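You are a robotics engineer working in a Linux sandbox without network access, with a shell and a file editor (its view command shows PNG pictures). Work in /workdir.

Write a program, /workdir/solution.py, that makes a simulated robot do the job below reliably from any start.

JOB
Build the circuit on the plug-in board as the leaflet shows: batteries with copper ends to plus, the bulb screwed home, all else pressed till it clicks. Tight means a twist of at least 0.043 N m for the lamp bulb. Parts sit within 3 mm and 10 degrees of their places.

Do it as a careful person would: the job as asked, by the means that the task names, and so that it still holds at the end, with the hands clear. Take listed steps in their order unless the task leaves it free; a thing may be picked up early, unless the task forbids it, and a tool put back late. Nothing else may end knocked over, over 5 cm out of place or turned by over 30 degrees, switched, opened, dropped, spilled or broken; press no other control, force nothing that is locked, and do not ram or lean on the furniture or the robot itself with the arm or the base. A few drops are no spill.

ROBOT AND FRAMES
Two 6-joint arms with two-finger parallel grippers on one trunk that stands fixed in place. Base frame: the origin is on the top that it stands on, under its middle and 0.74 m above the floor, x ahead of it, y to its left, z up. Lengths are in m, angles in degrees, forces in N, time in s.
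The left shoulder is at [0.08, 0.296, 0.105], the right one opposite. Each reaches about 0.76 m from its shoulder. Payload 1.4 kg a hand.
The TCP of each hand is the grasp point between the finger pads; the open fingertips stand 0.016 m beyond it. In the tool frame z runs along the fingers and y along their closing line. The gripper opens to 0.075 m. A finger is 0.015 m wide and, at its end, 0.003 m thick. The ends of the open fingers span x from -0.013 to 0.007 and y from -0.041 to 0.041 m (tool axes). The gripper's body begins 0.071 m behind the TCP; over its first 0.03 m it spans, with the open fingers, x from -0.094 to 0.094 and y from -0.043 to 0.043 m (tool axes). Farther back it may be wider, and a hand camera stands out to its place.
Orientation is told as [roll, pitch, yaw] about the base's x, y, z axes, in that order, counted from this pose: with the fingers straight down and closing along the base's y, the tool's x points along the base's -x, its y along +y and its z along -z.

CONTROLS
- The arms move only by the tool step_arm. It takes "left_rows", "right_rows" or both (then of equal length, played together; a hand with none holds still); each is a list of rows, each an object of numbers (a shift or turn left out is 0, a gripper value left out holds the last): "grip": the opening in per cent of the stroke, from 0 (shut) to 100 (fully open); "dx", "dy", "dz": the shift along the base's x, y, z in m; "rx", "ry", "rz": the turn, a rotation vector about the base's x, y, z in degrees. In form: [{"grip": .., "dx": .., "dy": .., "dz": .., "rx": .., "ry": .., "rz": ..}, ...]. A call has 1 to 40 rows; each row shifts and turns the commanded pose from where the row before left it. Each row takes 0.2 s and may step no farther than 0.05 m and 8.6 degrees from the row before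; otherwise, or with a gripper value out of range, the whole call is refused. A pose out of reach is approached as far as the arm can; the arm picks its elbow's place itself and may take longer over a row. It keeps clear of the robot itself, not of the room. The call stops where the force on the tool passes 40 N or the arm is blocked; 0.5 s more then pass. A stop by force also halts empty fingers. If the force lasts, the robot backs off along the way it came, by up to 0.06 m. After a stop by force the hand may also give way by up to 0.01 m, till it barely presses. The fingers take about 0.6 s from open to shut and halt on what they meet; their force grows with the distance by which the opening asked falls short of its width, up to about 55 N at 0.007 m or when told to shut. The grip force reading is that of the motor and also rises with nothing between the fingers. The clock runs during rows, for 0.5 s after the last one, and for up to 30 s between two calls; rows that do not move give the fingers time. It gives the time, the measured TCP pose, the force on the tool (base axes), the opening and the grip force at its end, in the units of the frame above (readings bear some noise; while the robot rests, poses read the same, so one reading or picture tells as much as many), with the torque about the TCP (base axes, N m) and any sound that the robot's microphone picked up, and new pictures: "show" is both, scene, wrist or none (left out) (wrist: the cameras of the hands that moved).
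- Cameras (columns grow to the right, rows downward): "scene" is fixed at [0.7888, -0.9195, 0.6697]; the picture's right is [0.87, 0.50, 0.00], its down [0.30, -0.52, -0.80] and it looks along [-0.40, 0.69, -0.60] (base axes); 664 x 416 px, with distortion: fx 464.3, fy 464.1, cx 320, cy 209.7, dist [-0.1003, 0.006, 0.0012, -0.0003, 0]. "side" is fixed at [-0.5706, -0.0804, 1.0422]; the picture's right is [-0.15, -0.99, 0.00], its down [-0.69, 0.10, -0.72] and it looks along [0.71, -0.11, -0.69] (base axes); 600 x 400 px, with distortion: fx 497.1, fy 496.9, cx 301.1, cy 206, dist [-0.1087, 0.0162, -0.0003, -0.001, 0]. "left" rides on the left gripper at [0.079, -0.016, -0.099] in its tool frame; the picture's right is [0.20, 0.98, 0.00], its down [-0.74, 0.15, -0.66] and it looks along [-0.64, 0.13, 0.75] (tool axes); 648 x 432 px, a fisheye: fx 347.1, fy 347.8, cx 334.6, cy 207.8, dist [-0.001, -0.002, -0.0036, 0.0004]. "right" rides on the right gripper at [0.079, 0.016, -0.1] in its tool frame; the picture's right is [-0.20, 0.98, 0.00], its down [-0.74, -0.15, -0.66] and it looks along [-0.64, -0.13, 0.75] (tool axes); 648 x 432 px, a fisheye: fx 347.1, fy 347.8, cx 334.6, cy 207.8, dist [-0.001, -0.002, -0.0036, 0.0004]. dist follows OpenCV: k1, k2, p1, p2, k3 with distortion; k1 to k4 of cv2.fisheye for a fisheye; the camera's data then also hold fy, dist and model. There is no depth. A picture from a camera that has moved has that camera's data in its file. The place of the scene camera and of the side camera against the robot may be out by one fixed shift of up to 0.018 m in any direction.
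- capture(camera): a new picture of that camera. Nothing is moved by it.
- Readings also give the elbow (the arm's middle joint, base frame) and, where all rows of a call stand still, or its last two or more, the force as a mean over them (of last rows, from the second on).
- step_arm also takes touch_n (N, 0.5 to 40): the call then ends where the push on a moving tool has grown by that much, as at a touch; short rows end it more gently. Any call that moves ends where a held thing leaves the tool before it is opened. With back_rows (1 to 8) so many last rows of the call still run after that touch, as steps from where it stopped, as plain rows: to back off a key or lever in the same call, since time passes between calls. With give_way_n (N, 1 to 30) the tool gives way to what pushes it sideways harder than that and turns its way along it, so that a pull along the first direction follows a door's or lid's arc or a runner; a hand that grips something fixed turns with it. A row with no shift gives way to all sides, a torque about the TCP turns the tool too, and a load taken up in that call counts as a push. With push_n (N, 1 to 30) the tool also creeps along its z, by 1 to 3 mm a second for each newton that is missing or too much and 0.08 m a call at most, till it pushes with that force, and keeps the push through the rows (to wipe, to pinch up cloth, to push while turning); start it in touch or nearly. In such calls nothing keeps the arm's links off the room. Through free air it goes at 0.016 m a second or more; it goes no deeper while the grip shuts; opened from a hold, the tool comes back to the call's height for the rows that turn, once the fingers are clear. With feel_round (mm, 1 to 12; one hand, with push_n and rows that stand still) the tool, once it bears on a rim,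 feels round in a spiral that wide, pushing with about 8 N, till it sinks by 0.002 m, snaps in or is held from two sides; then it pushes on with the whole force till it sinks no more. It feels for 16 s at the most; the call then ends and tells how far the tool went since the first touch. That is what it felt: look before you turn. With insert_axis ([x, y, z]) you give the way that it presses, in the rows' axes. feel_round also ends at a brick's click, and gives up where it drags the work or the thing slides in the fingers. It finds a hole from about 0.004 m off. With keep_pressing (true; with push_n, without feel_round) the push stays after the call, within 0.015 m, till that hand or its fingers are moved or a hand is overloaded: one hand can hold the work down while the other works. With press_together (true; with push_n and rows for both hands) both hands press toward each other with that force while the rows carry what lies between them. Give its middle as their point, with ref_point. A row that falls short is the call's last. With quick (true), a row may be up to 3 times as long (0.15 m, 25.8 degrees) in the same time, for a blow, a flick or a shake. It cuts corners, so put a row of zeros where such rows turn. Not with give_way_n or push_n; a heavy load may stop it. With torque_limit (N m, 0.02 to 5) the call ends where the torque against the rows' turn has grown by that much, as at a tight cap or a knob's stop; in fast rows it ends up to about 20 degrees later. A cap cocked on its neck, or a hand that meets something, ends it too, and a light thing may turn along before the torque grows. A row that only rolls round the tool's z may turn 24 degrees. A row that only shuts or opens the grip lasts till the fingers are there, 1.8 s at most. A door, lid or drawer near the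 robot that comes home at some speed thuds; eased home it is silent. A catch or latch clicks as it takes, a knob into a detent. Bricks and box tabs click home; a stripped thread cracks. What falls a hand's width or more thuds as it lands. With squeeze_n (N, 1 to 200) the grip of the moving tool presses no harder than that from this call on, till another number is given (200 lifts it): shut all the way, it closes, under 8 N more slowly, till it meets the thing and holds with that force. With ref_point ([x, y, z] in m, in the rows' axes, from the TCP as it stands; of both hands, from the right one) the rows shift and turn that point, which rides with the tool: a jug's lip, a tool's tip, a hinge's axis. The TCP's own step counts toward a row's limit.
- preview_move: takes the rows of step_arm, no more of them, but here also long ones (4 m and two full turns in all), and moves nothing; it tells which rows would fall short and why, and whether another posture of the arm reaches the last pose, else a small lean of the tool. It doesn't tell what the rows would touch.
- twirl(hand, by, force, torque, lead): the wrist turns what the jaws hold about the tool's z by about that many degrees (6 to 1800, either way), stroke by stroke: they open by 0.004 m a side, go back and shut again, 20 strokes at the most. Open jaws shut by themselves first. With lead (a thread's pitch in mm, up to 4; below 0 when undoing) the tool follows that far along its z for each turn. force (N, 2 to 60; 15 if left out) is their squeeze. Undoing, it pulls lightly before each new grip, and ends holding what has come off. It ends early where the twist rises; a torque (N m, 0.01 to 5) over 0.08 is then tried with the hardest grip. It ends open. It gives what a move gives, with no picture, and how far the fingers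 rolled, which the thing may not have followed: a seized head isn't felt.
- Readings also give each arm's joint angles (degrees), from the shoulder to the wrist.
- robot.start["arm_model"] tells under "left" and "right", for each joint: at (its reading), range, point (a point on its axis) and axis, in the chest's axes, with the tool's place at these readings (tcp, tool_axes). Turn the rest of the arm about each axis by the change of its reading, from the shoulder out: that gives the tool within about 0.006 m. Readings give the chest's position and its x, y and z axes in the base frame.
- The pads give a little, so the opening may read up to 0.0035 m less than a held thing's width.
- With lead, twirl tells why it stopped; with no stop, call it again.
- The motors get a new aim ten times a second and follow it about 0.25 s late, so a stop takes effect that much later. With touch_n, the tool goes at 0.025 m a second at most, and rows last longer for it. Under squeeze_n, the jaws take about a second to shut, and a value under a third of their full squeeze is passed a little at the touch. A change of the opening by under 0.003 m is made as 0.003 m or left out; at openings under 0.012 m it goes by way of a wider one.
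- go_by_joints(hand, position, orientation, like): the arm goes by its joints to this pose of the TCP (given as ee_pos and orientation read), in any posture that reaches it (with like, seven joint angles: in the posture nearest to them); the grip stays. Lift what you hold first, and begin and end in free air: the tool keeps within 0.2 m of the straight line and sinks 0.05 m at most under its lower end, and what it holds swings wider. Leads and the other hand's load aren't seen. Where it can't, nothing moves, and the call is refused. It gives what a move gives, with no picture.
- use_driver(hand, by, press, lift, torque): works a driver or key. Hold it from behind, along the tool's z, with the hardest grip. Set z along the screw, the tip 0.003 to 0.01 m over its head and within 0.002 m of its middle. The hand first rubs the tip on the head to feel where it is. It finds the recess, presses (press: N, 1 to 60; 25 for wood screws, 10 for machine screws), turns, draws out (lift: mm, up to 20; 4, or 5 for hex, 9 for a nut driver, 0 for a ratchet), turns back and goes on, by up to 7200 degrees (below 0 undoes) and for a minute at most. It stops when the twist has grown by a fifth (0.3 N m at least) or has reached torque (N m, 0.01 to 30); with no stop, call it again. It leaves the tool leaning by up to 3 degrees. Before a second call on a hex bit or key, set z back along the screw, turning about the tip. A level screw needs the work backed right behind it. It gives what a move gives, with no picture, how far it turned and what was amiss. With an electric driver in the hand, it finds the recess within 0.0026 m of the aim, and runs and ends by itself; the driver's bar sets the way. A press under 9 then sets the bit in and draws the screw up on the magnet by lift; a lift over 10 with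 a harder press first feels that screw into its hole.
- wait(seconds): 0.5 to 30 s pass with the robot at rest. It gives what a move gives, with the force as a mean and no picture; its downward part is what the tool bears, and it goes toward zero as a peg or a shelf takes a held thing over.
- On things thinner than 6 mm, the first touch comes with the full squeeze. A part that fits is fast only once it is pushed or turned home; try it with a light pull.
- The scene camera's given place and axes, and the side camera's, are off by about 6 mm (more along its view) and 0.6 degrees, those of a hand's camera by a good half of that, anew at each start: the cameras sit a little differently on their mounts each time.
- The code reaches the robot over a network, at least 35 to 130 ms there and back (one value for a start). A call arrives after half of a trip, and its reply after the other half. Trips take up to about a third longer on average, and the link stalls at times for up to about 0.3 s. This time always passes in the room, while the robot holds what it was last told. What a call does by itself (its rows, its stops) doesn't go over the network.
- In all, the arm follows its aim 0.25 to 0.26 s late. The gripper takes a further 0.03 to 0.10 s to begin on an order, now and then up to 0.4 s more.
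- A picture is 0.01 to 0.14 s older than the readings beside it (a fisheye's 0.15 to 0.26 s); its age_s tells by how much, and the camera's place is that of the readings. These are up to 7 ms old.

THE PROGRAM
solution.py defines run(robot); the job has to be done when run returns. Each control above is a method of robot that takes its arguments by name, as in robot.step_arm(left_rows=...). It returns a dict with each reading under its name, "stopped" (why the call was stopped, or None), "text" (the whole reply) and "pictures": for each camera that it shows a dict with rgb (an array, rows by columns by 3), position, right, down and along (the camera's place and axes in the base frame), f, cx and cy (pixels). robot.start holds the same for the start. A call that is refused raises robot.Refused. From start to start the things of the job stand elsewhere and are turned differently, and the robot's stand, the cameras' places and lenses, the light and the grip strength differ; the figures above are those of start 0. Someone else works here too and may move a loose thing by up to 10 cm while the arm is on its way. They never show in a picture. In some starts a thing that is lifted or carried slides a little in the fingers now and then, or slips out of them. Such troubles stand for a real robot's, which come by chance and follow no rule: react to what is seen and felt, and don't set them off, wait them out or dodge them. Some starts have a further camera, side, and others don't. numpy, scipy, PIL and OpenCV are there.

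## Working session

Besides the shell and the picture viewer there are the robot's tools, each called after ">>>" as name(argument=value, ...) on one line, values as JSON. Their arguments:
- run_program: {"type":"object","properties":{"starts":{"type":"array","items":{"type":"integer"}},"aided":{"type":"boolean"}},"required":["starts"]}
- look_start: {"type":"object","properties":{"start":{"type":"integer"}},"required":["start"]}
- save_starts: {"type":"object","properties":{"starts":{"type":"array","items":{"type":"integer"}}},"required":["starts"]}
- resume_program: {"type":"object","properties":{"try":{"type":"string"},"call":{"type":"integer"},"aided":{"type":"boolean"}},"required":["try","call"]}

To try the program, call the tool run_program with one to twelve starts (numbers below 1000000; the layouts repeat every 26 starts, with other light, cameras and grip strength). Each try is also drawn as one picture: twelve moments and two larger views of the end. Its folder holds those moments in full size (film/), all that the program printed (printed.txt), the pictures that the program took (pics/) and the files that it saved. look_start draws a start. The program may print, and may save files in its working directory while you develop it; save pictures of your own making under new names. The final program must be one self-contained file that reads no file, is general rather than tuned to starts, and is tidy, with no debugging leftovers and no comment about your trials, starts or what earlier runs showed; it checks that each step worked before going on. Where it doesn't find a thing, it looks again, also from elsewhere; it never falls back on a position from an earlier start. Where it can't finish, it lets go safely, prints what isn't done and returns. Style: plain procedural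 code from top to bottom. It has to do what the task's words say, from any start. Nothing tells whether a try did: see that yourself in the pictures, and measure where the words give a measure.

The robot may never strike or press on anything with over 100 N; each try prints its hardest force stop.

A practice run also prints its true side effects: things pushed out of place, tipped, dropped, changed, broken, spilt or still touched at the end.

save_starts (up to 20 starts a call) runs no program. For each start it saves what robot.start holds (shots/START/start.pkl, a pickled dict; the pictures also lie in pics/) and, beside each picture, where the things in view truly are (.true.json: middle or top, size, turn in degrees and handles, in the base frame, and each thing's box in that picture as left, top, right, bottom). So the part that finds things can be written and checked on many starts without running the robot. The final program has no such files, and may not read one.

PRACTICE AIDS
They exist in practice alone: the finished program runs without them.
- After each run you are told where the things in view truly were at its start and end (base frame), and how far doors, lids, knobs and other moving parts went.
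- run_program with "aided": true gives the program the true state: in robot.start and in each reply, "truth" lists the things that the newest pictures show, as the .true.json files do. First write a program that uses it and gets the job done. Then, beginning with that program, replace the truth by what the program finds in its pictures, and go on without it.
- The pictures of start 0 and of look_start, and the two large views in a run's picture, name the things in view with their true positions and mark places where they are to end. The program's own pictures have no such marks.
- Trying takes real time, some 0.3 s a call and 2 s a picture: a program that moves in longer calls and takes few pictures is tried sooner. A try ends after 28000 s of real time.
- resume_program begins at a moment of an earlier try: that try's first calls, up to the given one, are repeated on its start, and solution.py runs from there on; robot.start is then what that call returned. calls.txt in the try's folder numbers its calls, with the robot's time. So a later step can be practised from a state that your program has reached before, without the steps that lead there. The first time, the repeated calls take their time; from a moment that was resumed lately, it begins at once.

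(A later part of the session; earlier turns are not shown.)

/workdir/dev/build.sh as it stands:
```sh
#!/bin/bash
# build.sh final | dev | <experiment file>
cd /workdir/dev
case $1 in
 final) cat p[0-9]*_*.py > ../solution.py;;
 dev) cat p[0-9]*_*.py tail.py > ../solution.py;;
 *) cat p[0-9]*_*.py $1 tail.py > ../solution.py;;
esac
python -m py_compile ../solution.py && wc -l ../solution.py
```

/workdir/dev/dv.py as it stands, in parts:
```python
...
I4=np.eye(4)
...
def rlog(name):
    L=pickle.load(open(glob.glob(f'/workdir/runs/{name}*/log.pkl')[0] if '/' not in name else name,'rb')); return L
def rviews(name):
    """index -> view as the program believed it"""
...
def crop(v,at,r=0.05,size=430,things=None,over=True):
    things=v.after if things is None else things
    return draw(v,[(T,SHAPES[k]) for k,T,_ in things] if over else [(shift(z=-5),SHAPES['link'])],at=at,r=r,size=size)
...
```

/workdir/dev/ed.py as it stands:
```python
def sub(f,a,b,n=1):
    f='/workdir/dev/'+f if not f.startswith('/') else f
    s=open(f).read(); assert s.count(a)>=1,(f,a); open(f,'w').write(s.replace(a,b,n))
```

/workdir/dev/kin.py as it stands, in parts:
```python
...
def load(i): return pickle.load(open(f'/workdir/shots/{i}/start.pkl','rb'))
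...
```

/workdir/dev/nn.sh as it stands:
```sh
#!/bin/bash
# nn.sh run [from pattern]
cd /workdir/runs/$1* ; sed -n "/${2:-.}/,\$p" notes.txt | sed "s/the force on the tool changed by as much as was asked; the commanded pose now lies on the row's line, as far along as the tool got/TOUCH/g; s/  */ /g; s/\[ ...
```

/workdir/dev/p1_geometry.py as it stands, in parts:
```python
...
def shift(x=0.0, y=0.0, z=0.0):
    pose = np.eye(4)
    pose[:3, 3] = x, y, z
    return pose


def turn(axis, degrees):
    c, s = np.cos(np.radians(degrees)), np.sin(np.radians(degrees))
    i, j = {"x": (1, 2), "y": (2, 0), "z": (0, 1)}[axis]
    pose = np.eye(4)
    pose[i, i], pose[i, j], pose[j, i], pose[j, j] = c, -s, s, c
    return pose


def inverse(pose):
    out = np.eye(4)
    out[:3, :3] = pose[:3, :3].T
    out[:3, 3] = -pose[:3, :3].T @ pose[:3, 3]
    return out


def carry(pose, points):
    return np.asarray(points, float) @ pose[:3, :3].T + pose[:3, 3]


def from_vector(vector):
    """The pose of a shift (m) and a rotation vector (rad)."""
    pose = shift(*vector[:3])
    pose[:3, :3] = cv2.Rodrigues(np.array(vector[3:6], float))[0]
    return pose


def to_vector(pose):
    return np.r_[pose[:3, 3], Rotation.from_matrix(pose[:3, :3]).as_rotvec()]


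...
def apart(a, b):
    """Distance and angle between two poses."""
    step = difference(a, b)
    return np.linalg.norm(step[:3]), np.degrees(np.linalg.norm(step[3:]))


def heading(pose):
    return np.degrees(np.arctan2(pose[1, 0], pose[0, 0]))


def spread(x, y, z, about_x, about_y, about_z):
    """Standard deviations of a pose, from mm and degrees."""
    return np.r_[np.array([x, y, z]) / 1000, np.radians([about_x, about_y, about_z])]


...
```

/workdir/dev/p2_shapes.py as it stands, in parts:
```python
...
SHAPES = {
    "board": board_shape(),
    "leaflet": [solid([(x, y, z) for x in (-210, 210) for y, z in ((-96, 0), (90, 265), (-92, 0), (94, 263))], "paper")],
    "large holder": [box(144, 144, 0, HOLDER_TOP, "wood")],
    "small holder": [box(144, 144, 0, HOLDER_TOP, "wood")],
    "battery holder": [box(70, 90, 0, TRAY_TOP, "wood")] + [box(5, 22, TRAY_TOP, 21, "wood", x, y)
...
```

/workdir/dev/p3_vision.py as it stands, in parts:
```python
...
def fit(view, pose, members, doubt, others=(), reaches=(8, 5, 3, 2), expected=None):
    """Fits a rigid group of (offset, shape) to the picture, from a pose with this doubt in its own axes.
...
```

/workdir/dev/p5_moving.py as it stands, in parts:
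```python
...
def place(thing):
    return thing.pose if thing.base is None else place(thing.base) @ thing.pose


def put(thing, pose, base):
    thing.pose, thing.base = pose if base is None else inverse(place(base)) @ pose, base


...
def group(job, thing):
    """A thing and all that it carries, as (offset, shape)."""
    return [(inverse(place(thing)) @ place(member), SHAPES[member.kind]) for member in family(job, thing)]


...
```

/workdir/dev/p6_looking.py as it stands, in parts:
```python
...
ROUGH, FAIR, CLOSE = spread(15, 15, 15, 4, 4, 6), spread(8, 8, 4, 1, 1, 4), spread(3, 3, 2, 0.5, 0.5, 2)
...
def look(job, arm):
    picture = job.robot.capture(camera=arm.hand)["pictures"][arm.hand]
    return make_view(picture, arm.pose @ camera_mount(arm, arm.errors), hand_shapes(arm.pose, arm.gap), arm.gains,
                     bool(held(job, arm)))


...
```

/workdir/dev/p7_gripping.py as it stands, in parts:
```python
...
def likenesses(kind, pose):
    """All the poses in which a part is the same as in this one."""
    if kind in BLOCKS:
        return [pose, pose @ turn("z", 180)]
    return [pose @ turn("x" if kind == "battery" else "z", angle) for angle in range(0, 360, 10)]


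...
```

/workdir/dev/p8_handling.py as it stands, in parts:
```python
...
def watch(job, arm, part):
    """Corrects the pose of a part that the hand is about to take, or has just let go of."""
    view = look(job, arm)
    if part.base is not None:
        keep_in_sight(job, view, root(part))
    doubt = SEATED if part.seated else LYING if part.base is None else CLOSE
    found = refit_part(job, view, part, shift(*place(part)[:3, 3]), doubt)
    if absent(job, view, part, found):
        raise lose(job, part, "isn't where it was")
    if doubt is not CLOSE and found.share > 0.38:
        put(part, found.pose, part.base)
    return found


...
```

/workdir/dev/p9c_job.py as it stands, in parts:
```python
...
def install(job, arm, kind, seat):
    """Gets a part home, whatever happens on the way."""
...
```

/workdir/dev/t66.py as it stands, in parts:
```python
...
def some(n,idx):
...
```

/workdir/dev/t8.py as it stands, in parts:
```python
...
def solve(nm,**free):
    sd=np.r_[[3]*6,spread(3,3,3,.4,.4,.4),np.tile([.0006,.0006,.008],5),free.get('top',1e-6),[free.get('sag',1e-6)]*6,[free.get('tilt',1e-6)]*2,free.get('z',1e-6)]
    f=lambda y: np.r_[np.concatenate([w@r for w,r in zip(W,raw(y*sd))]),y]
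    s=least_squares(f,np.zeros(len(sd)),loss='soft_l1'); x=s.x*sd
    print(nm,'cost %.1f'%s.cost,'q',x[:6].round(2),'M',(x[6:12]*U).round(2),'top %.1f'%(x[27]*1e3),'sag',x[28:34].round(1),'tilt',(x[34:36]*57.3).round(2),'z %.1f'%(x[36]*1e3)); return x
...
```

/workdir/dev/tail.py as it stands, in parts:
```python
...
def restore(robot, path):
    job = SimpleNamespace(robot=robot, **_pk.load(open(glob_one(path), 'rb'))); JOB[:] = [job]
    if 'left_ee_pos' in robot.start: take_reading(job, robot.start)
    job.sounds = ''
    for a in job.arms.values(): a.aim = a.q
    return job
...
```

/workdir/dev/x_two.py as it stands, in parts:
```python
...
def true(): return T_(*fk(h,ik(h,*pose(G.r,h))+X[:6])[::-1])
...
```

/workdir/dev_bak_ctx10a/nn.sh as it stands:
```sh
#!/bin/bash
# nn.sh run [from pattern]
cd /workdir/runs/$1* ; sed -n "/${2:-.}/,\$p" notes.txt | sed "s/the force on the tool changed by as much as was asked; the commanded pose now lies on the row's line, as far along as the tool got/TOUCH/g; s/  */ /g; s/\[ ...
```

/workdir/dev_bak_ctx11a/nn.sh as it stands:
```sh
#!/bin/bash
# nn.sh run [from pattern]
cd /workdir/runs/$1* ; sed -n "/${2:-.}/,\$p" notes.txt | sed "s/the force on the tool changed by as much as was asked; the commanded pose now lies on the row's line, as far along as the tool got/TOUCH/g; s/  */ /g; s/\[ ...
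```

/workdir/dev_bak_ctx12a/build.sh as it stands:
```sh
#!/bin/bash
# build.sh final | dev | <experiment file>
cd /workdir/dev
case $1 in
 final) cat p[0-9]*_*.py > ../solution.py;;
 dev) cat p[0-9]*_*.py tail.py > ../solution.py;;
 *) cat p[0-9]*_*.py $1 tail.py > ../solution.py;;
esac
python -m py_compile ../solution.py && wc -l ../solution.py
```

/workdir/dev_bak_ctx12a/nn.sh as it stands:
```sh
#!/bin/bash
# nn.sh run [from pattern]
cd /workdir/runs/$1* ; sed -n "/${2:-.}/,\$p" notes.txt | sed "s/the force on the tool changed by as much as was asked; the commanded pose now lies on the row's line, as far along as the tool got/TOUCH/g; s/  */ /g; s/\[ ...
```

```bash
cd /workdir/dev && sed 's/  */ /g; s/\[ /[/g' /workdir/runs/038_start459/notes.txt | awk '$1<=228' | grep -v -E "follow|detect" | cut -c1-150 | sed -n '8,200p' | awk '$1>=95 || /leaflet/' | head -120; grep "detect leaflet" /workdir/runs/038_start459/notes.txt | cut -c1-150
```

```text
97 t157 take battery gap 13.1 miss [2.15 0. 1.02 0. -0.05 0. ]
103 t169 set_down battery [281.06 -411.56 11.09]
103 t169 advance False
104 t169 ! play<move<w<travel {'right hand out of reach, approached as far as the arm can': "row 2 (row 2: the arm would meet the robot's body; short 
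107 t174 patches battery fixed 1 [281. -403. 0.]
109 t177 patches battery wrist 1 [272. -408. 0.]
111 t179 refit_part battery [-0.64 1.87 -0.29 -0.44 -1.62 -1.93] 0.86 58 0.81
111 t179 refit_part battery [-1.94 1.8 -0.77 0.21 1.03 4.91] 0.51 61 0.81
111 t179 refit_part battery [-3.37 2.38 -0.9 -0.21 0.49 6.74] 0.55 60 0.84
111 t179 refit_part battery [-0.73 1.98 -0.32 -0.44 -1.28 -1.14] 0.84 57 0.81
111 t179 identify battery True [278.42 -408.34 7.98] tilt 5.28 None
114 t182 refit_part battery [1.08 -1.86 2.36 0.27 0.88 0.98] 0.85 109 0.95
116 t184 refit_part battery [-0.84 0.68 2.41 0.75 1.61 -0.34] 0.86 122 0.97
118 t186 take battery gap 12.7 miss [0.03 0. 1.5 0. 0.16 0. ]
121 t191 refit_part battery F [0.48 1.18 0.26 -0. -0.01 0.01] 0.54 72 0.61
123 t192 refit_part battery F [0.3 0.8 0.26 0. 0. 0.01] 0.47 68 0.62
126 t196 move insert z 54.34 sl 4.93 n 2 F [-0.1 0.2 4.3] T [-0.07 -0.1 0. ]
127 t196 refit_part battery F [-0.77 0.66 -0.43 0. -0. 0.01] 0.36 64 0.52
127 t196 insert Trouble: the battery has slid in the fingers
127 t196 advance Trouble: the battery has slid in the fingers
129 t198 refit_part battery F [0.57 0.37 0.4 -0. 0.01 0. ] 0.59 73 0.36
131 t200 refit_part battery F [0.46 0.3 0.27 -0. 0. 0. ] 0.59 71 0.39
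134 t204 move insert z 59.17 sl 19.45 n 2 F [0.3 0.8 0.4] T [-0.07 0.03 0.03]
134 t204 insert battery slant 19.45 [-0.05 0.43 5.2 -0.06 0.05 0.09] F [0.3 0.8 0.4]
138 t208 refit_part battery [0.09 0.11 -1.37 0.02 -0.01 0.14] 0.46 106 0.93
138 t208 advance False
141 t210 refit_part battery [-0.58 -0.92 -0.36 0.03 0.05 0.54] 0.6 100 0.86
143 t211 refit_part battery [-0.11 -0.22 -0.01 0.02 0.03 0.7 ] 0.51 109 0.85
145 t214 take battery gap 13.1 miss [-0.48 0. 1.13 0. -0.04 0. ]
146 t215 move press_home z 45.44 sl 0.18 n 1 F [-0.5 1.1 14.1] T [-0.12 -0.25 -0.04]
147 t216 move press_home z 42.97 sl 0.35 n 1 F [-2.9 -0.1 20.5] T [-0.07 -0.27 -0.03]
148 t217 move press_home z 38.61 sl 0.52 n 1 F [-0.9 -0.1 27. ] T [0. -0.19 -0.06]
149 t218 move press_home z 33.44 sl 1.19 n 1 F [-2.1 1.6 31.7] T [-0.06 -0.31 -0.09]
150 t220 press_home battery False [-0.01 -1.35 -2.84] turn [-0.19 0.09 0.2 ] F [-2.7 -1.2 -0.1]
153 t223 refit_part battery [-0.3 -0.95 4.6 0.01 -0.01 0.97] 0.58 102 0.91
153 t223 advance False
156 t225 refit_part battery [-0.16 -0.16 0.04 -0. -0. 0.5 ] 0.61 98 0.91
158 t226 refit_part battery [0.05 -0.03 -0.02 -0.02 -0.03 0.4 ] 0.57 103 0.92
160 t229 take battery gap 13.3 miss [-0.73 0. 0.52 0. -0.24 0. ]
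161 t230 move press_home z 43.58 sl 0.56 n 1 F [0.4 0.7 15.3] T [-0.12 -0.27 -0.12]
162 t231 move press_home z 43.18 sl 0.58 n 1 F [-0.8 -0.2 23.7] T [-0.03 -0.29 -0.14]
163 t232 move press_home z 38.54 sl 0.75 n 1 F [-1.6 -0.9 26.4] T [-0.02 -0.26 -0.08]
164 t233 move press_home z 32.87 sl 1.11 n 1 F [-1.7 -0.4 29.5] T [0.04 -0.34 -0.1 ]
165 t235 press_home battery False [0.66 -1.74 -3.2 ] turn [-0.04 0.13 -0.4 ] F [1.3 2.3 0.5]
168 t238 refit_part battery [-0.25 -0.84 5.04 -0. -0.01 0.95] 0.6 106 0.92
168 t238 advance False
171 t240 refit_part battery [0.01 -0.12 -0.05 -0. -0. 0.36] 0.59 98 0.93
173 t241 refit_part battery [-0.01 -0.13 -0.07 -0.01 -0.03 0.41] 0.5 104 0.91
175 t244 take battery gap 13.1 miss [0.65 0. 0.47 0. -0.18 0. ]
176 t245 move press_home z 44.17 sl 0.44 n 1 F [1. 0.3 16.6] T [-0.14 -0.22 -0.04]
177 t246 move press_home z 43.79 sl 0.54 n 1 F [-0.1 0.3 22.8] T [-0.05 -0.25 0. ]
178 t247 move press_home z 39.26 sl 0.6 n 1 F [-0.6 0.2 26.2] T [0.01 -0.26 -0.06]
179 t248 move press_home z 33.1 sl 1.15 n 1 F [-2.2 -0.2 28.9] T [0.11 -0.34 -0.11]
180 t250 press_home battery False [0.09 -1.73 -2.96] turn [-0.23 -0.01 0.1 ] F [-4. -2.5 -0.3]
183 t253 refit_part battery [-0.22 -0.9 5.32 0.02 0.02 0.84] 0.66 103 0.92
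183 t253 advance False
186 t255 refit_part battery [0.03 -0.1 0.04 -0. -0. 0.42] 0.69 99 0.93
188 t256 refit_part battery [-0.01 -0.15 -0.15 0.02 0.03 0.87] 0.62 107 0.93
190 t259 take battery gap 13.3 miss [0.57 0. 0.81 0. -0.18 0. ]
191 t260 move press_home z 43.96 sl 0.35 n 1 F [0.3 0.5 14.6] T [-0.07 -0.24 -0.08]
192 t261 move press_home z 43.04 sl 0.41 n 1 F [-1.7 -0.8 22.6] T [0.05 -0.32 -0.12]
193 t262 move press_home z 39.73 sl 0.47 n 1 F [-1.1 0.5 26.9] T [-0.01 -0.23 -0.11]
194 t263 move press_home z 33.15 sl 1.01 n 1 F [-1.1 1.3 30.4] T [0. -0.31 -0.15]
195 t264 press_home battery False [0.15 -1.44 -2.8 ] turn [-0.01 0.44 -0.28] F [-4.1 -1.8 -0.6]
198 t267 refit_part battery [-0.21 -0.83 4.85 0.01 -0. 0.99] 0.61 103 0.92
198 t267 advance False
201 t270 refit_part battery [-0.05 -0.12 0.05 -0.01 -0.02 0.35] 0.57 99 0.93
203 t271 refit_part battery [0.05 -0.09 -0.09 -0. -0. 0.46] 0.56 108 0.91
205 t274 take battery gap 13.1 miss [0.47 0. 0.72 0. -0.17 0. ]
206 t275 move press_home z 44.36 sl 0.59 n 1 F [-2.5 0.1 13.3] T [0.03 -0.29 -0.06]
207 t276 move press_home z 43.38 sl 0.61 n 1 F [-0.2 -0.5 22.4] T [-0.05 -0.29 -0.12]
208 t277 move press_home z 39.66 sl 0.8 n 1 F [-0.3 1. 27.5] T [0.07 -0.23 -0.08]
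209 t278 move press_home z 32.83 sl 1.29 n 1 F [-2.2 0.8 28.5] T [0.05 -0.28 -0.12]
210 t280 press_home battery False [0.81 -1.6 -3.9 ] turn [-0.1 0.27 -0.09] F [-3.6 -0.8 -0.6]
213 t282 refit_part battery [-0.16 -0.81 5.55 -0. -0.01 0.56] 0.58 105 0.91
213 t282 advance False
216 t284 refit_part battery [-0.06 -0.09 0.22 -0.01 -0.01 0.72] 0.59 100 0.91
218 t286 refit_part battery [0.03 -0.1 -0.21 -0.01 -0.03 0.28] 0.61 106 0.91
220 t289 take battery gap 13.3 miss [0.9 0. 0.93 0. 0.22 0. ]
221 t290 move press_home z 44.01 sl 0.05 n 1 F [-0.4 0.8 14.9] T [-0.01 -0.2 -0.04]
222 t291 move press_home z 43.41 sl 0.12 n 1 F [-0.8 0.8 22.3] T [-0.12 -0.32 -0.07]
223 t292 move press_home z 39.05 sl 0.62 n 1 F [-1.3 0.7 27.7] T [0.06 -0.26 -0.09]
224 t293 move press_home z 29.84 sl 1.54 n 1 F [-0.5 1.2 29.1] T [-0.17 -0.45 -0.08]
225 t295 press_home battery False [-0.64 -1. -6.69] turn [-0.45 0.43 0.02] F [4.5 1.7 0.9]
228 t298 refit_part battery [0.02 -0.63 5.93 0.01 0.04 0.35] 0.58 103 0.98
228 t298 advance True
228 t298 install battery DONE
228 t298 checkpoint step2
22 t38 detect leaflet fixed None
22 t38 detect leaflet fixed None
22 t38 detect leaflet wrist None
22 t38 detect leaflet wrist None
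22 t38 detect leaflet wrist None
22 t38 detect leaflet wrist None
22 t38 detect leaflet wrist None
22 t38 detect leaflet wrist None
22 t38 detect leaflet wrist None
```

```bash
cd /workdir/dev && cat t59.py; cat > t75.py <<'E'
from t66 import *
S=some('038_start459',[123,127,131,138,141,143,156,228])
ims=[]
for i,v in S.items():
    bs=[T for k,T,b in v.after if k=='battery']; B=[T for k,T,b in v.after if k=='board'][0]
    at=carry(B,(-.074,.069,.035))
    ims.append(crop(v,at,r=.045,size=400,over=i not in (143,228)))
cv2.imwrite('/workdir/v/a.jpg',np.vstack([np.hstack(ims[:4]),np.hstack(ims[4:])]))
E
python t75.py; sed 's/  */ /g; s/\[ /[/g' /workdir/runs/038_start459/notes.txt | grep -E "press_home|snap" | head -12 | cut -c1-140
```

```text
from dv import *
import sys
ims=[]
for spec in sys.argv[1:]:
    n,kind,idx=spec.split(':'); V=rviews(n); L=rlog(n)
    for i in map(int,idx.split(',')):
        v=V[i]; c=carry(v.tool,(0,0,.007))
        for T in (v.before,v.after):
            k,p,b=min([t for t in T if t[0]==kind],key=lambda t:np.linalg.norm(t[1][:3,3]-c))
            if T is v.before: ims.append(draw(v,[(p,SHAPES[k])],at=p[:3,3],r=.045,size=300)); p0=p
            elif b=='tool': print(n,i,'in hand before',to_vector(inverse(v.tool)@p0)*U,'change',to_vector(inverse(inverse(v.tool)@p0)@inverse(v.tool)@p)*U)
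    del V
while len(ims)%5: ims.append(0*ims[0])
cv2.imwrite('/workdir/v/a.jpg',np.vstack([np.hstack(ims[k:k+5]) for k in range(0,len(ims),5)]))
85 t139 ! play<move<w<press_home {'heard': 'snap'}
85 t140 move press_home z 41.04 sl 0.24 n 1 F [-1.6 -0.1 13.4] T [-0.06 -0.2 -0.07]
86 t141 press_home battery True [0.1 -0.75 -1.92] turn [0.13 0.05 0.1 ] F [1.8 1.1 0.8]
146 t215 move press_home z 45.44 sl 0.18 n 1 F [-0.5 1.1 14.1] T [-0.12 -0.25 -0.04]
147 t216 move press_home z 42.97 sl 0.35 n 1 F [-2.9 -0.1 20.5] T [-0.07 -0.27 -0.03]
148 t217 move press_home z 38.61 sl 0.52 n 1 F [-0.9 -0.1 27. ] T [0. -0.19 -0.06]
149 t218 move press_home z 33.44 sl 1.19 n 1 F [-2.1 1.6 31.7] T [-0.06 -0.31 -0.09]
150 t220 press_home battery False [-0.01 -1.35 -2.84] turn [-0.19 0.09 0.2 ] F [-2.7 -1.2 -0.1]
161 t230 move press_home z 43.58 sl 0.56 n 1 F [0.4 0.7 15.3] T [-0.12 -0.27 -0.12]
162 t231 move press_home z 43.18 sl 0.58 n 1 F [-0.8 -0.2 23.7] T [-0.03 -0.29 -0.14]
163 t232 move press_home z 38.54 sl 0.75 n 1 F [-1.6 -0.9 26.4] T [-0.02 -0.26 -0.08]
164 t233 move press_home z 32.87 sl 1.11 n 1 F [-1.7 -0.4 29.5] T [0.04 -0.34 -0.1 ]
```

View /workdir/v/a.jpg

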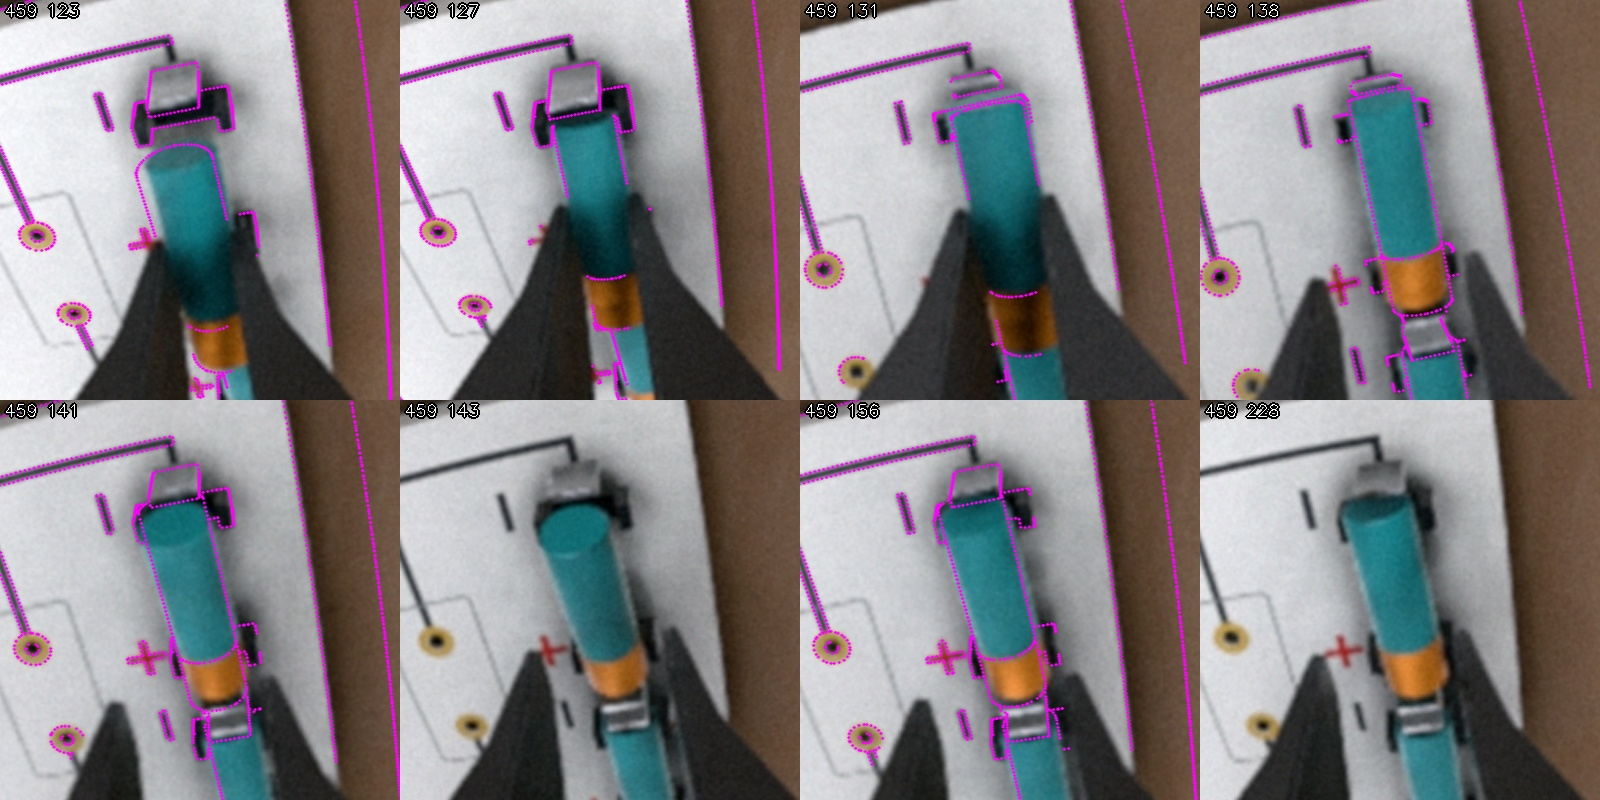

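```bash
cd /workdir/dev && cat > t76.py <<'E'
from t66 import *
import sys
def multi(S,idx,kind,seat,doubt=spread(3,3,4,.1,10,6)):
    pose=seat@shift(z=.003)
    for it in range(4):
        H=np.diag(doubt**-2.)*0.05; g=np.zeros(6); sh=[]
        for i in idx:
            v=S[i]; B=[T for k,T,b in v.after if k=='board'][0]
            P=[T for k,T,b in v.after if k==kind]; own=min(P,key=lambda T:np.linalg.norm((T-B@seat)[:3,3]))
            oth=[(T,SHAPES[k]) for k,T,b in v.after if T is not own]
            f=fit(v,B@pose,[(I4,SHAPES[kind])],doubt,oth,(7,5,3,2,2) if it<2 else (3,2,2))
            d=to_vector(inverse(B@pose)@f.pose); H+=f.information; g+=f.information@d; sh.append(round(f.share,2))
        pose=pose@from_vector(np.linalg.solve(H,g))
    print(idx,np.round(to_vector(inverse(seat)@pose)*U,1),sh); return pose
if __name__=='__main__':
    S=some('038_start459',[138,141,143,153,156,158,168,171,173,183,186,188,228,230,240,242,256,269,279,297])
    seat=shift(-.074,.069,.0334)
    for idx in ([138,141,143],[153,156,158],[168,171,173],[183,186,188],[i for i in S if i>=228]): multi(S,idx,'battery',seat)
    multi(S,[i for i in S if i>=153],'battery',shift(-.012,.069,.0334))
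E
python t76.py
```

```text
[138, 141, 143] [-0.3 -0.7  5.9  0.1 16.7 -0.6] [np.float64(0.59), np.float64(0.71), np.float64(0.63)]
[153, 156, 158] [ 4.  -1.2 -3.7 -0.   6.   2.4] [np.float64(0.73), np.float64(0.77), np.float64(0.71)]
[168, 171, 173] [ 4.2 -1.1 -3.9 -0.   6.3  2.6] [np.float64(0.74), np.float64(0.76), np.float64(0.7)]
[183, 186, 188] [ 3.  -1.1 -1.4  0.   4.1  2.2] [np.float64(0.69), np.float64(0.79), np.float64(0.75)]
[228, 230, 240, 242, 256, 269, 279, 297] [ 6.4 -1.4 -9.5  0.  -0.6  3. ] [np.float64(0.83), 0.0, 0.0, 0.0, 0.0, 0.0, 0.0, 0.0]
[153, 156, 158, 168, 171, 173, 183, 186, 188, 228, 230, 240, 242, 256, 269, 279, 297] [-0.4  0.3 -1.5  0.  -1.4 -0.8] [np.float64(0.67), np.float64(0.66), np.float64(0.61), np.float64(0.67), np.float64(0.6), np.float64(0.58), np.float64(0.64), np.float64(0.7), np.float64(0.58), np.float64(0.69), 0.0, np.float64(0.94), np.float64(0.88), np.float64(0.88), np.float64(0.72), np.float64(0.71), np.float64(0.66)]
```

```bash
cd /workdir/runs && python - <<'E'
import glob,re,collections
for d in sorted(glob.glob('02[46]_*')+glob.glob('03[3-8]_*')):
    try: L=open(d+'/notes.txt').read().split('\n')
    except: continue
    out=[];F=[]
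    for l in L:
        l=re.sub(r'\[ +','[',l)
        m=re.search(r'move press_home z +([\d.]+).* F \[(.*?)\]',l)
        if m: F.append(float(m.group(2).split()[2]))
        m=re.search(r' press_home (\w+) (True|False)',l)
        if m: out.append('%s%s:%d/%.0f'%(m.group(1)[:3],'' if m.group(2)=='True' else '!',len(F),max(F or [0]))); F=[]
    print(d[:3],d[9:],' '.join(out))
E
```

```text
024 101 bat:1/13 bat:1/12 swi!:4/30 swi:0/0 lam:2/21 lin:2/21 lin:2/22 mot:2/20 buz:1/14 lin:2/20 pro:1/12
024 106 bat:1/12 bat:1/13 swi:2/21 lam:2/21 lin:2/21 lin:1/14 mot:2/21 buz:2/22 lin:2/21 pro:1/13
024 118 bat:1/12 bat:1/13 swi:2/22 lam:1/15 lin:1/15 lin:2/21 mot:4/26 buz:2/20 lin:2/21 pro:1/11
024 120 bat:1/12 bat:1/14 swi:2/22 lam:2/20 lin:2/22 lin:2/20 mot:2/20 buz:2/22 lin:2/18 pro:1/13
026 213 bat:1/12
026 219 bat:1/14 bat:2/19 swi:2/19 lam:1/16 lin:2/21 lin:2/20 mot:2/21 buz:2/21 lin:2/20 pro:1/13
026 227 bat:1/13 bat:1/11 swi:2/20 lam:2/22 lin:2/21 lin:2/19 mot:2/20 buz:2/21
026 230 
026 232 bat:1/15 bat:1/16
033 357 bat:1/11 bat:1/10 swi:2/20 lam:2/21 lin:1/15 lin:2/21 mot:1/14 buz:2/21 lin:2/21 pro:1/10
033 362 bat:1/11 bat:2/21 swi:1/14 lam:2/21 lin:2/22 lin:2/23 mot:1/13 buz:1/15 lin:2/21 pro:1/11
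033 368 bat:1/13 bat:1/11 swi:2/20 lam:2/20 lin:2/20 lin:2/20 mot:2/18 buz:2/20 lin:2/21 pro:1/11
033 386 bat:1/11 bat:1/12 swi:2/22 lam:2/20 lin:2/20 lin:2/21 mot:2/19 buz:2/21 lin:2/21 pro:1/12
034 418 bat:1/13 bat:1/14 swi:2/21 lam:2/19 lin:2/21 lin:2/21 mot:1/14 buz:1/13 lin:2/21 pro:1/12
034 419 bat:1/14 bat:1/12 swi:1/15 lam:2/21 lin:1/12 lin:2/20 mot:3/25 buz:2/20 lin:2/19 pro:1/11
034 421 bat:1/14 bat:1/14 swi:2/20 lam:1/14 lin:2/21 lin:2/21 mot:1/14 buz:2/23 lin:2/22 pro:1/14
034 432 bat:1/12 bat:1/15 swi:2/21 lam:1/15 lin:2/22 lin:2/21 mot:2/20 buz:2/22 lin:1/13
034 434 bat:1/14
034 436 bat!:4/31 bat!:4/30 bat!:4/30 bat!:4/32 bat:1/10 swi:2/20 lam:2/21 lin:2/20 lin:2/19 mot:2/20 buz:2/20 lin:2/18 pro:1/12
035 434 bat:1/13
036 436 bat:1/12 bat:1/12
037 432 pro:1/12
038 443 bat:1/13 bat:1/10 swi:2/20 lam:2/18 lin:2/22 lin:2/23 mot:2/20 buz:2/20 lin:2/20 pro:1/13
038 448 
038 451 bat:1/14
038 453 bat:1/15 bat:1/14 swi:2/20 lam:2/21 lin:2/21 lin:2/21 mot:2/21 buz:2/21 lin:2/21 pro:1/12
038 455 bat:1/13 bat:1/11 swi:2/20 lam:2/21 lin:2/21 lin:2/20 mot:3/23 buz:2/18 lin:2/22 pro:1/10
038 459 bat:1/13 bat!:4/32 bat!:4/30 bat!:4/29 bat!:4/30 bat!:4/28 bat!:4/29 swi:2/23 lam:2/22 lin:1/13 lin:1/14 mot:2/19
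```

```bash
cd /workdir/dev && cat resume.py tail.py | head -120; cat ed.py
```

```text
def run(robot):
    """dev: goes on from a checkpoint named in resume.txt; second word = last step"""
    path, *rest = open('/workdir/dev/resume.txt').read().split()
    if path == '-':
        job = new_job(robot); arm = survey(job); job.board.sure = True; first = 0
    else:
        job = restore(robot, path); arm = max(job.arms.values(), key=lambda a: len(a.sightings)); first = getattr(job, 'step', 0)
        job.lost = getattr(job, 'lost', []); job.board.sure = True
        for a in job.arms.values(): a.gains = getattr(a, 'gains', np.ones(3))
        for t in job.things:
            for k, v in dict(sure=False, home=False, seated=False, presses=0, origin=(t.pose, t.base), failed=[], due=None).items():
                if not hasattr(t, k): setattr(t, k, v)
    job.step = first - 1
    for kind, x, y, z in STEPS[first:int(rest[0]) + 1]:
        install(job, arm, kind, shift(x / 1000, y / 1000, (BOARD_TOP + z) / 1000))
    job.step += 1; checkpoint(job, 'end')
    travel(job, arm, raised_posture(arm))


# ======== dev tail
import pickle as _pk, time as _tm, traceback as _tb
np.set_printoptions(precision=2, suppress=True, linewidth=170)
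_U = np.array([1e3, 1e3, 1e3, 57.3, 57.3, 57.3])
LOG = []; JOB = []
def _snap():
    if not JOB: return None
    j = JOB[0]
    return dict(things=[(t.kind, place(t), None if t.base is None else getattr(t.base, 'kind', 'tool')) for t in j.things], errors={h: a.errors.copy() for h, a in j.arms.items()}, mount={h: a.mount for h, a in j.arms.items()}, cameras=dict(j.cameras))
def note(*a):
    s = ' '.join(str(np.round(x, 2)) if isinstance(x, (float, np.floating, np.ndarray)) else str(x) for x in a)
    open('notes.txt', 'a').write('%d t%.0f %s\n' % (len(LOG), JOB[0].reading['time_s'] if JOB else 0, s))
class _Proxy:
    def __init__(s, r): s.r = r; s.start = r.start; s.Refused = r.Refused
    def __getattr__(s, n):
        def f(**kw):
            import sys
            st = []; fr = sys._getframe(1)
            while fr and len(st) < 7: st.append(fr.f_code.co_name); fr = fr.f_back
            sn = _snap(); r = getattr(s.r, n)(**kw); r2 = dict(r)
            if r.get('pictures'): r2['pictures'] = {c: dict(p, rgb=cv2.imencode('.png', p['rgb'])[1]) for c, p in r['pictures'].items()}
            LOG.append((n, '<'.join(st), kw, r2, sn))
            ex = {k: v for k, v in r.items() if not k.startswith(('left_', 'right_', 'chest', 'right joints', 'left joints')) and k not in ('text', 'pictures', 'truth', 'time_s') and not k.startswith('stopped in') and v}
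            if ex: note('   !', '<'.join(st[:4]), ex)
            return r
        return f
def _wrap(name, show):
    g = globals()
    if name not in g: return
    f = g[name]
    def w(*a, **k):
        try: r = f(*a, **k)
        except Trouble as e: note(name, 'Trouble:', e); raise
        s = show(r, *a, **k)
        if s is not None: note(name, *s)
        return r
    g[name] = w
def checkpoint(job, name):
    d = dict(vars(job)); d.pop('robot'); d['reading'] = {k: v for k, v in d['reading'].items() if k != 'pictures'}
    _pk.dump(d, open('cp_%s.pkl' % name, 'wb')); note('checkpoint', name)
def restore(robot, path):
    job = SimpleNamespace(robot=robot, **_pk.load(open(glob_one(path), 'rb'))); JOB[:] = [job]
    if 'left_ee_pos' in robot.start: take_reading(job, robot.start)
    job.sounds = ''
    for a in job.arms.values(): a.aim = a.q
    return job
def glob_one(p):
    import glob; return sorted(glob.glob('/workdir/runs/' + p))[-1]
_new_job = new_job
def new_job(robot): JOB[:] = [_new_job(robot)]; return JOB[0]
exec(open('/workdir/dev/wraps.py').read())
_run = run
def run(robot):
    t0 = _tm.time(); c0 = _tm.process_time()
    try: _run(_Proxy(robot))
    except Exception:
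        print(_tb.format_exc()[-900:])
        if JOB: checkpoint(JOB[0], 'fail')
    finally:
        LOG.append(('end', '', {}, {}, _snap()))
        _pk.dump(LOG, open('log.pkl', 'wb')); _pk.dump({k: v for k, v in robot.start.items() if k != 'pictures'}, open('start.pkl', 'wb'))
        if JOB: _pk.dump({h: (a.sightings, a.errors, a.mount) for h, a in JOB[0].arms.items()}, open('cal.pkl', 'wb'))
        print('calls', len(LOG), 'pics', sum(l[0] == 'capture' for l in LOG), 'real %.0f cpu %.0f' % (_tm.time() - t0, _tm.process_time() - c0))
def sub(f,a,b,n=1):
    f='/workdir/dev/'+f if not f.startswith('/') else f
    s=open(f).read(); assert s.count(a)>=1,(f,a); open(f,'w').write(s.replace(a,b,n))
```

```bash
cd /workdir/dev && python - <<'E'
from ed import sub
sub('p8_handling.py','''    if doubt is not CLOSE and found.share > 0.38:
        put(part, found.pose, part.base)
''','''    if doubt is not CLOSE and found.share > 0.38:
        rise = found.pose[2, 3] - place(part)[2, 3]
        put(part, shift(z=rise) @ place(part) if part.seated else found.pose, part.base)
''')
sub('p8_handling.py','''    """Corrects the pose of a part that the hand is about to take, or has just let go of."""
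''','''    """Corrects the pose of a part that the hand is about to take, or has just let go of.

    Of a part in its seat only the height is corrected, so that the next grip sets it straight.
    """
''')
E
cat > e20.py <<'E'


def run(robot):
    job = restore(robot, '038_start459/cp_step2.pkl'); arm = job.arms['right']; job.board.sure = True
    seat = shift(-.074, .069, .0334)
    part = min([t for t in job.things if t.kind == 'battery'], key=lambda t: np.linalg.norm(t.pose[:3, 3] - seat[:3, 3]))
    part.home, part.presses = False, 0
    part.pose = min(likenesses('battery', shift(z=.003) @ seat), key=lambda p: apart(p, part.pose)[1])
    job.step = 0
    install(job, arm, 'battery', seat)
    look(job, arm)
E
./build.sh e20.py
```

```text
1977 ../solution.py
```

>>> resume_program(try="038_start459", call=228)

```text
start 459: the program ran to its end; ended at 311 s after 14 calls; force stops 0; side effects: none; picture: runs/039_start459/film.png
truly, at the start (base frame, m): circuit board middle [0.371, -0.209, 0.02], turned -29.0 degrees; battery middle [0.724, -0.412, 0.023], turned -23.0 degrees; battery middle [0.741, -0.372, 0.023], turned -23.0 degrees; switch block middle [0.507, -0.477, 0.035], turned -38.0 degrees; link block middle [0.224, -0.05, 0.03], turned -41.0 degrees; lamp block middle [0.443, -0.428, 0.036], turned -38.0 degrees; motor block middle [0.2, 0.03, 0.048], turned -41.0 degrees; link block middle [0.493, -0.364, 0.03], turned -38.0 degrees; link block middle [0.556, -0.413, 0.03], turned -38.0 degrees; buzzer block middle [0.283, 0.018, 0.035], turned -41.0 degrees; lamp bulb middle [0.118, 0.123, 0.03], turned -65.0 degrees; toy propeller middle [0.169, 0.141, 0.023], turned -65.0 degrees; large block holder middle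 [0.5, -0.421, 0.013], turned -38.0 degrees; bulb holder middle [0.15, 0.138, 0.011], turned -65.0 degrees; small block holder middle [0.227, 0.007, 0.013], turned -41.0 degrees; leaflet middle [0.57, -0.044, 0.133], turned -44.0 degrees
truly, at the end (base frame, m): circuit board middle [0.372, -0.209, 0.02], turned -29.0 degrees; battery middle [0.339, -0.112, 0.034], turned -28.0 degrees; battery middle [0.393, -0.142, 0.033], turned -28.0 degrees; switch block middle [0.507, -0.477, 0.035], turned -38.0 degrees; link block middle [0.224, -0.05, 0.03], turned -41.0 degrees; lamp block middle [0.443, -0.428, 0.036], turned -38.0 degrees; motor block middle [0.2, 0.03, 0.048], turned -41.0 degrees; link block middle [0.493, -0.364, 0.03], turned -38.0 degrees; link block middle [0.556, -0.413, 0.03], turned -38.0 degrees; buzzer block middle [0.283, 0.018, 0.035], turned -41.0 degrees; lamp bulb middle [0.118, 0.123, 0.03], turned -65.0 degrees; toy propeller middle [0.169, 0.141, 0.023], turned -65.0 degrees; small block holder middle [0.227, 0.007, 0.013], turned -41.0 degrees; leaflet middle [0.57, -0.044, 0.133], turned -44.0 degrees; bulb holder middle [0.15, 0.138, 0.011], turned -65.0 degrees; large block holder middle [0.5, -0.421, 0.013], turned -38.0 degrees
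calls 15 pics 4 real 22 cpu 1
```

```bash
cd /workdir/dev && ./nn.sh 039 . 140 | grep -v follow; cat > t77.py <<'E'
from t66 import *
S=some('038_start459',range(5,23)) 
V=rviews('038_start459') if 0 else None
import json
L=rlog('038_start459')
ims=[]
for i,(nm,st,kw,r,sn) in enumerate(L[:23]):
    for c,p in (r.get('pictures') or {}).items():
        ims.append(cv2.resize(cv2.imdecode(p['rgb'],1)[:,:,::-1],(420,280)))
while len(ims)%4: ims.append(0*ims[0])
cv2.imwrite('/workdir/v/a.jpg',np.vstack([np.hstack(ims[k:k+4]) for k in range(0,len(ims),4)]))
E
python t77.py; grep -c "detect leaflet.*share" /workdir/runs/0{24,26,3[2-8]}_*/notes.txt | sed 's/.*runs.//; s/_start/ /; s/.notes.txt//' | tr '\n' ' '
```

```text
0 t298 checkpoint step1
3 t300 refit_part battery [-0.4 -0.24 -2.77 0.04 0.06 0.4 ] 0.54 97 0.97
5 t302 refit_part battery [-0.42 -0.52 -0.01 0.04 0.05 -0.02] 0.52 108 0.95
7 t304 take battery gap 13.3 miss [-1.48 0. 1.61 0. -0.51 0. ]
8 t306 move press_home z 41.83 sl 0.89 n 1 F [0.1 0.3 12.8] T [-0.1 -0.24 0.01]
9 t306 ! play<move<w<press_home {'heard': 'snap'}
9 t307 move press_home z 39.82 sl 0.98 n 1 F [-1.9 0.8 18.4] T [-0.2 -0.23 0.06]
10 t308 press_home battery True [-0.54 -0.31 -1.89] turn [-0.09 0.05 0.2 ] F [1.2 -0.5 -0.5]
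13 t311 refit_part battery [-0.51 -0.51 -0.79 0.01 -0. 0.44] 0.58 105 0.97
13 t311 advance True
13 t311 install battery DONE
024 101:1 024 106:1 024 118:1 024 120:1 026 213:1 026 219:1 026 227:1 026 230:1 026 232:1 032 336:3 032 340:2 032 342:1 032 357:1 032 360:1 033 357:1 033 362:3 033 368:3 033 386:4 034 418:3 034 419:4 034 421:1 034 432:4 034 434:3 034 436:4 035 434:0 036 436:0 037 432:0 038 443:3 038 448:0 038 451:1 038 453:2 038 455:1 038 459:0 
```

View /workdir/v/a.jpg

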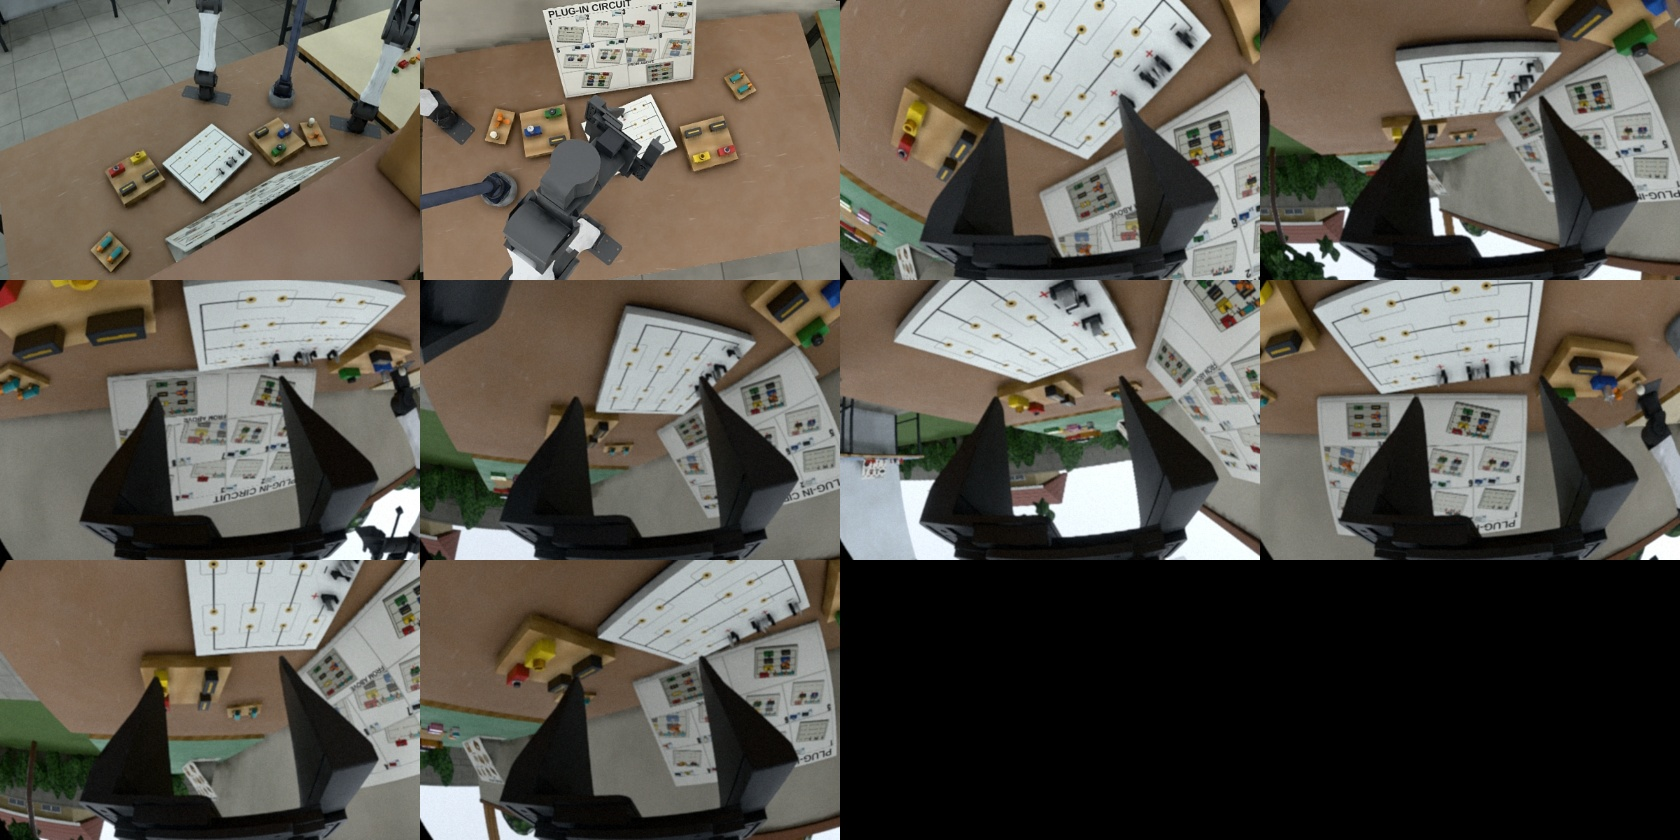

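```bash
cd /workdir/dev; cat > t78.py <<'E'
from dv import *
import json
def truth(i):
    out={}
    for f in glob.glob('/workdir/shots/%d/pics/*.true.json'%i):
        for t in json.load(open(f))['things']: out.setdefault(t['name'],shift(*t['centre'][:2])@turn('z',t['yaw']))
    return out
if __name__=='__main__':
  for i in range(26):
    T=truth(i)
    if 'leaflet' in T and 'circuit board' in T:
        d=inverse(T['circuit board'])@T['leaflet']; print(i,np.round(d[:2,3]*1e3),round(heading(d)),end=' | ')
    else: print(i,'-',end=' | ')
E
python t78.py
```

```text
0 [ -6. 288.] 22 | 1 [-78. 270.] 0 | 2 [  3. 245.] 10 | 3 [ 69. 287.] 9 | 4 [127. 259.] 5 | 5 [ 75. 239.] 9 | 6 [  2. 254.] 16 | 7 [117. 248.] 2 | 8 - | 9 [147. 233.] -10 | 10 [ 88. 269.] 4 | 11 [ 34. 246.] 1 | 12 [-65. 251.] -11 | 13 - | 14 [-147.  213.] 6 | 15 [ 63. 249.] -2 | 16 [ 27. 314.] 12 | 17 [ 94. 241.] -15 | 18 [-58. 254.] -1 | 19 - | 20 [154. 251.] -18 | 21 [ -4. 232.] -9 | 22 [102. 298.] -10 | 23 [147. 212.] 0 | 24 [-59. 311.] 17 | 25 - | 
```

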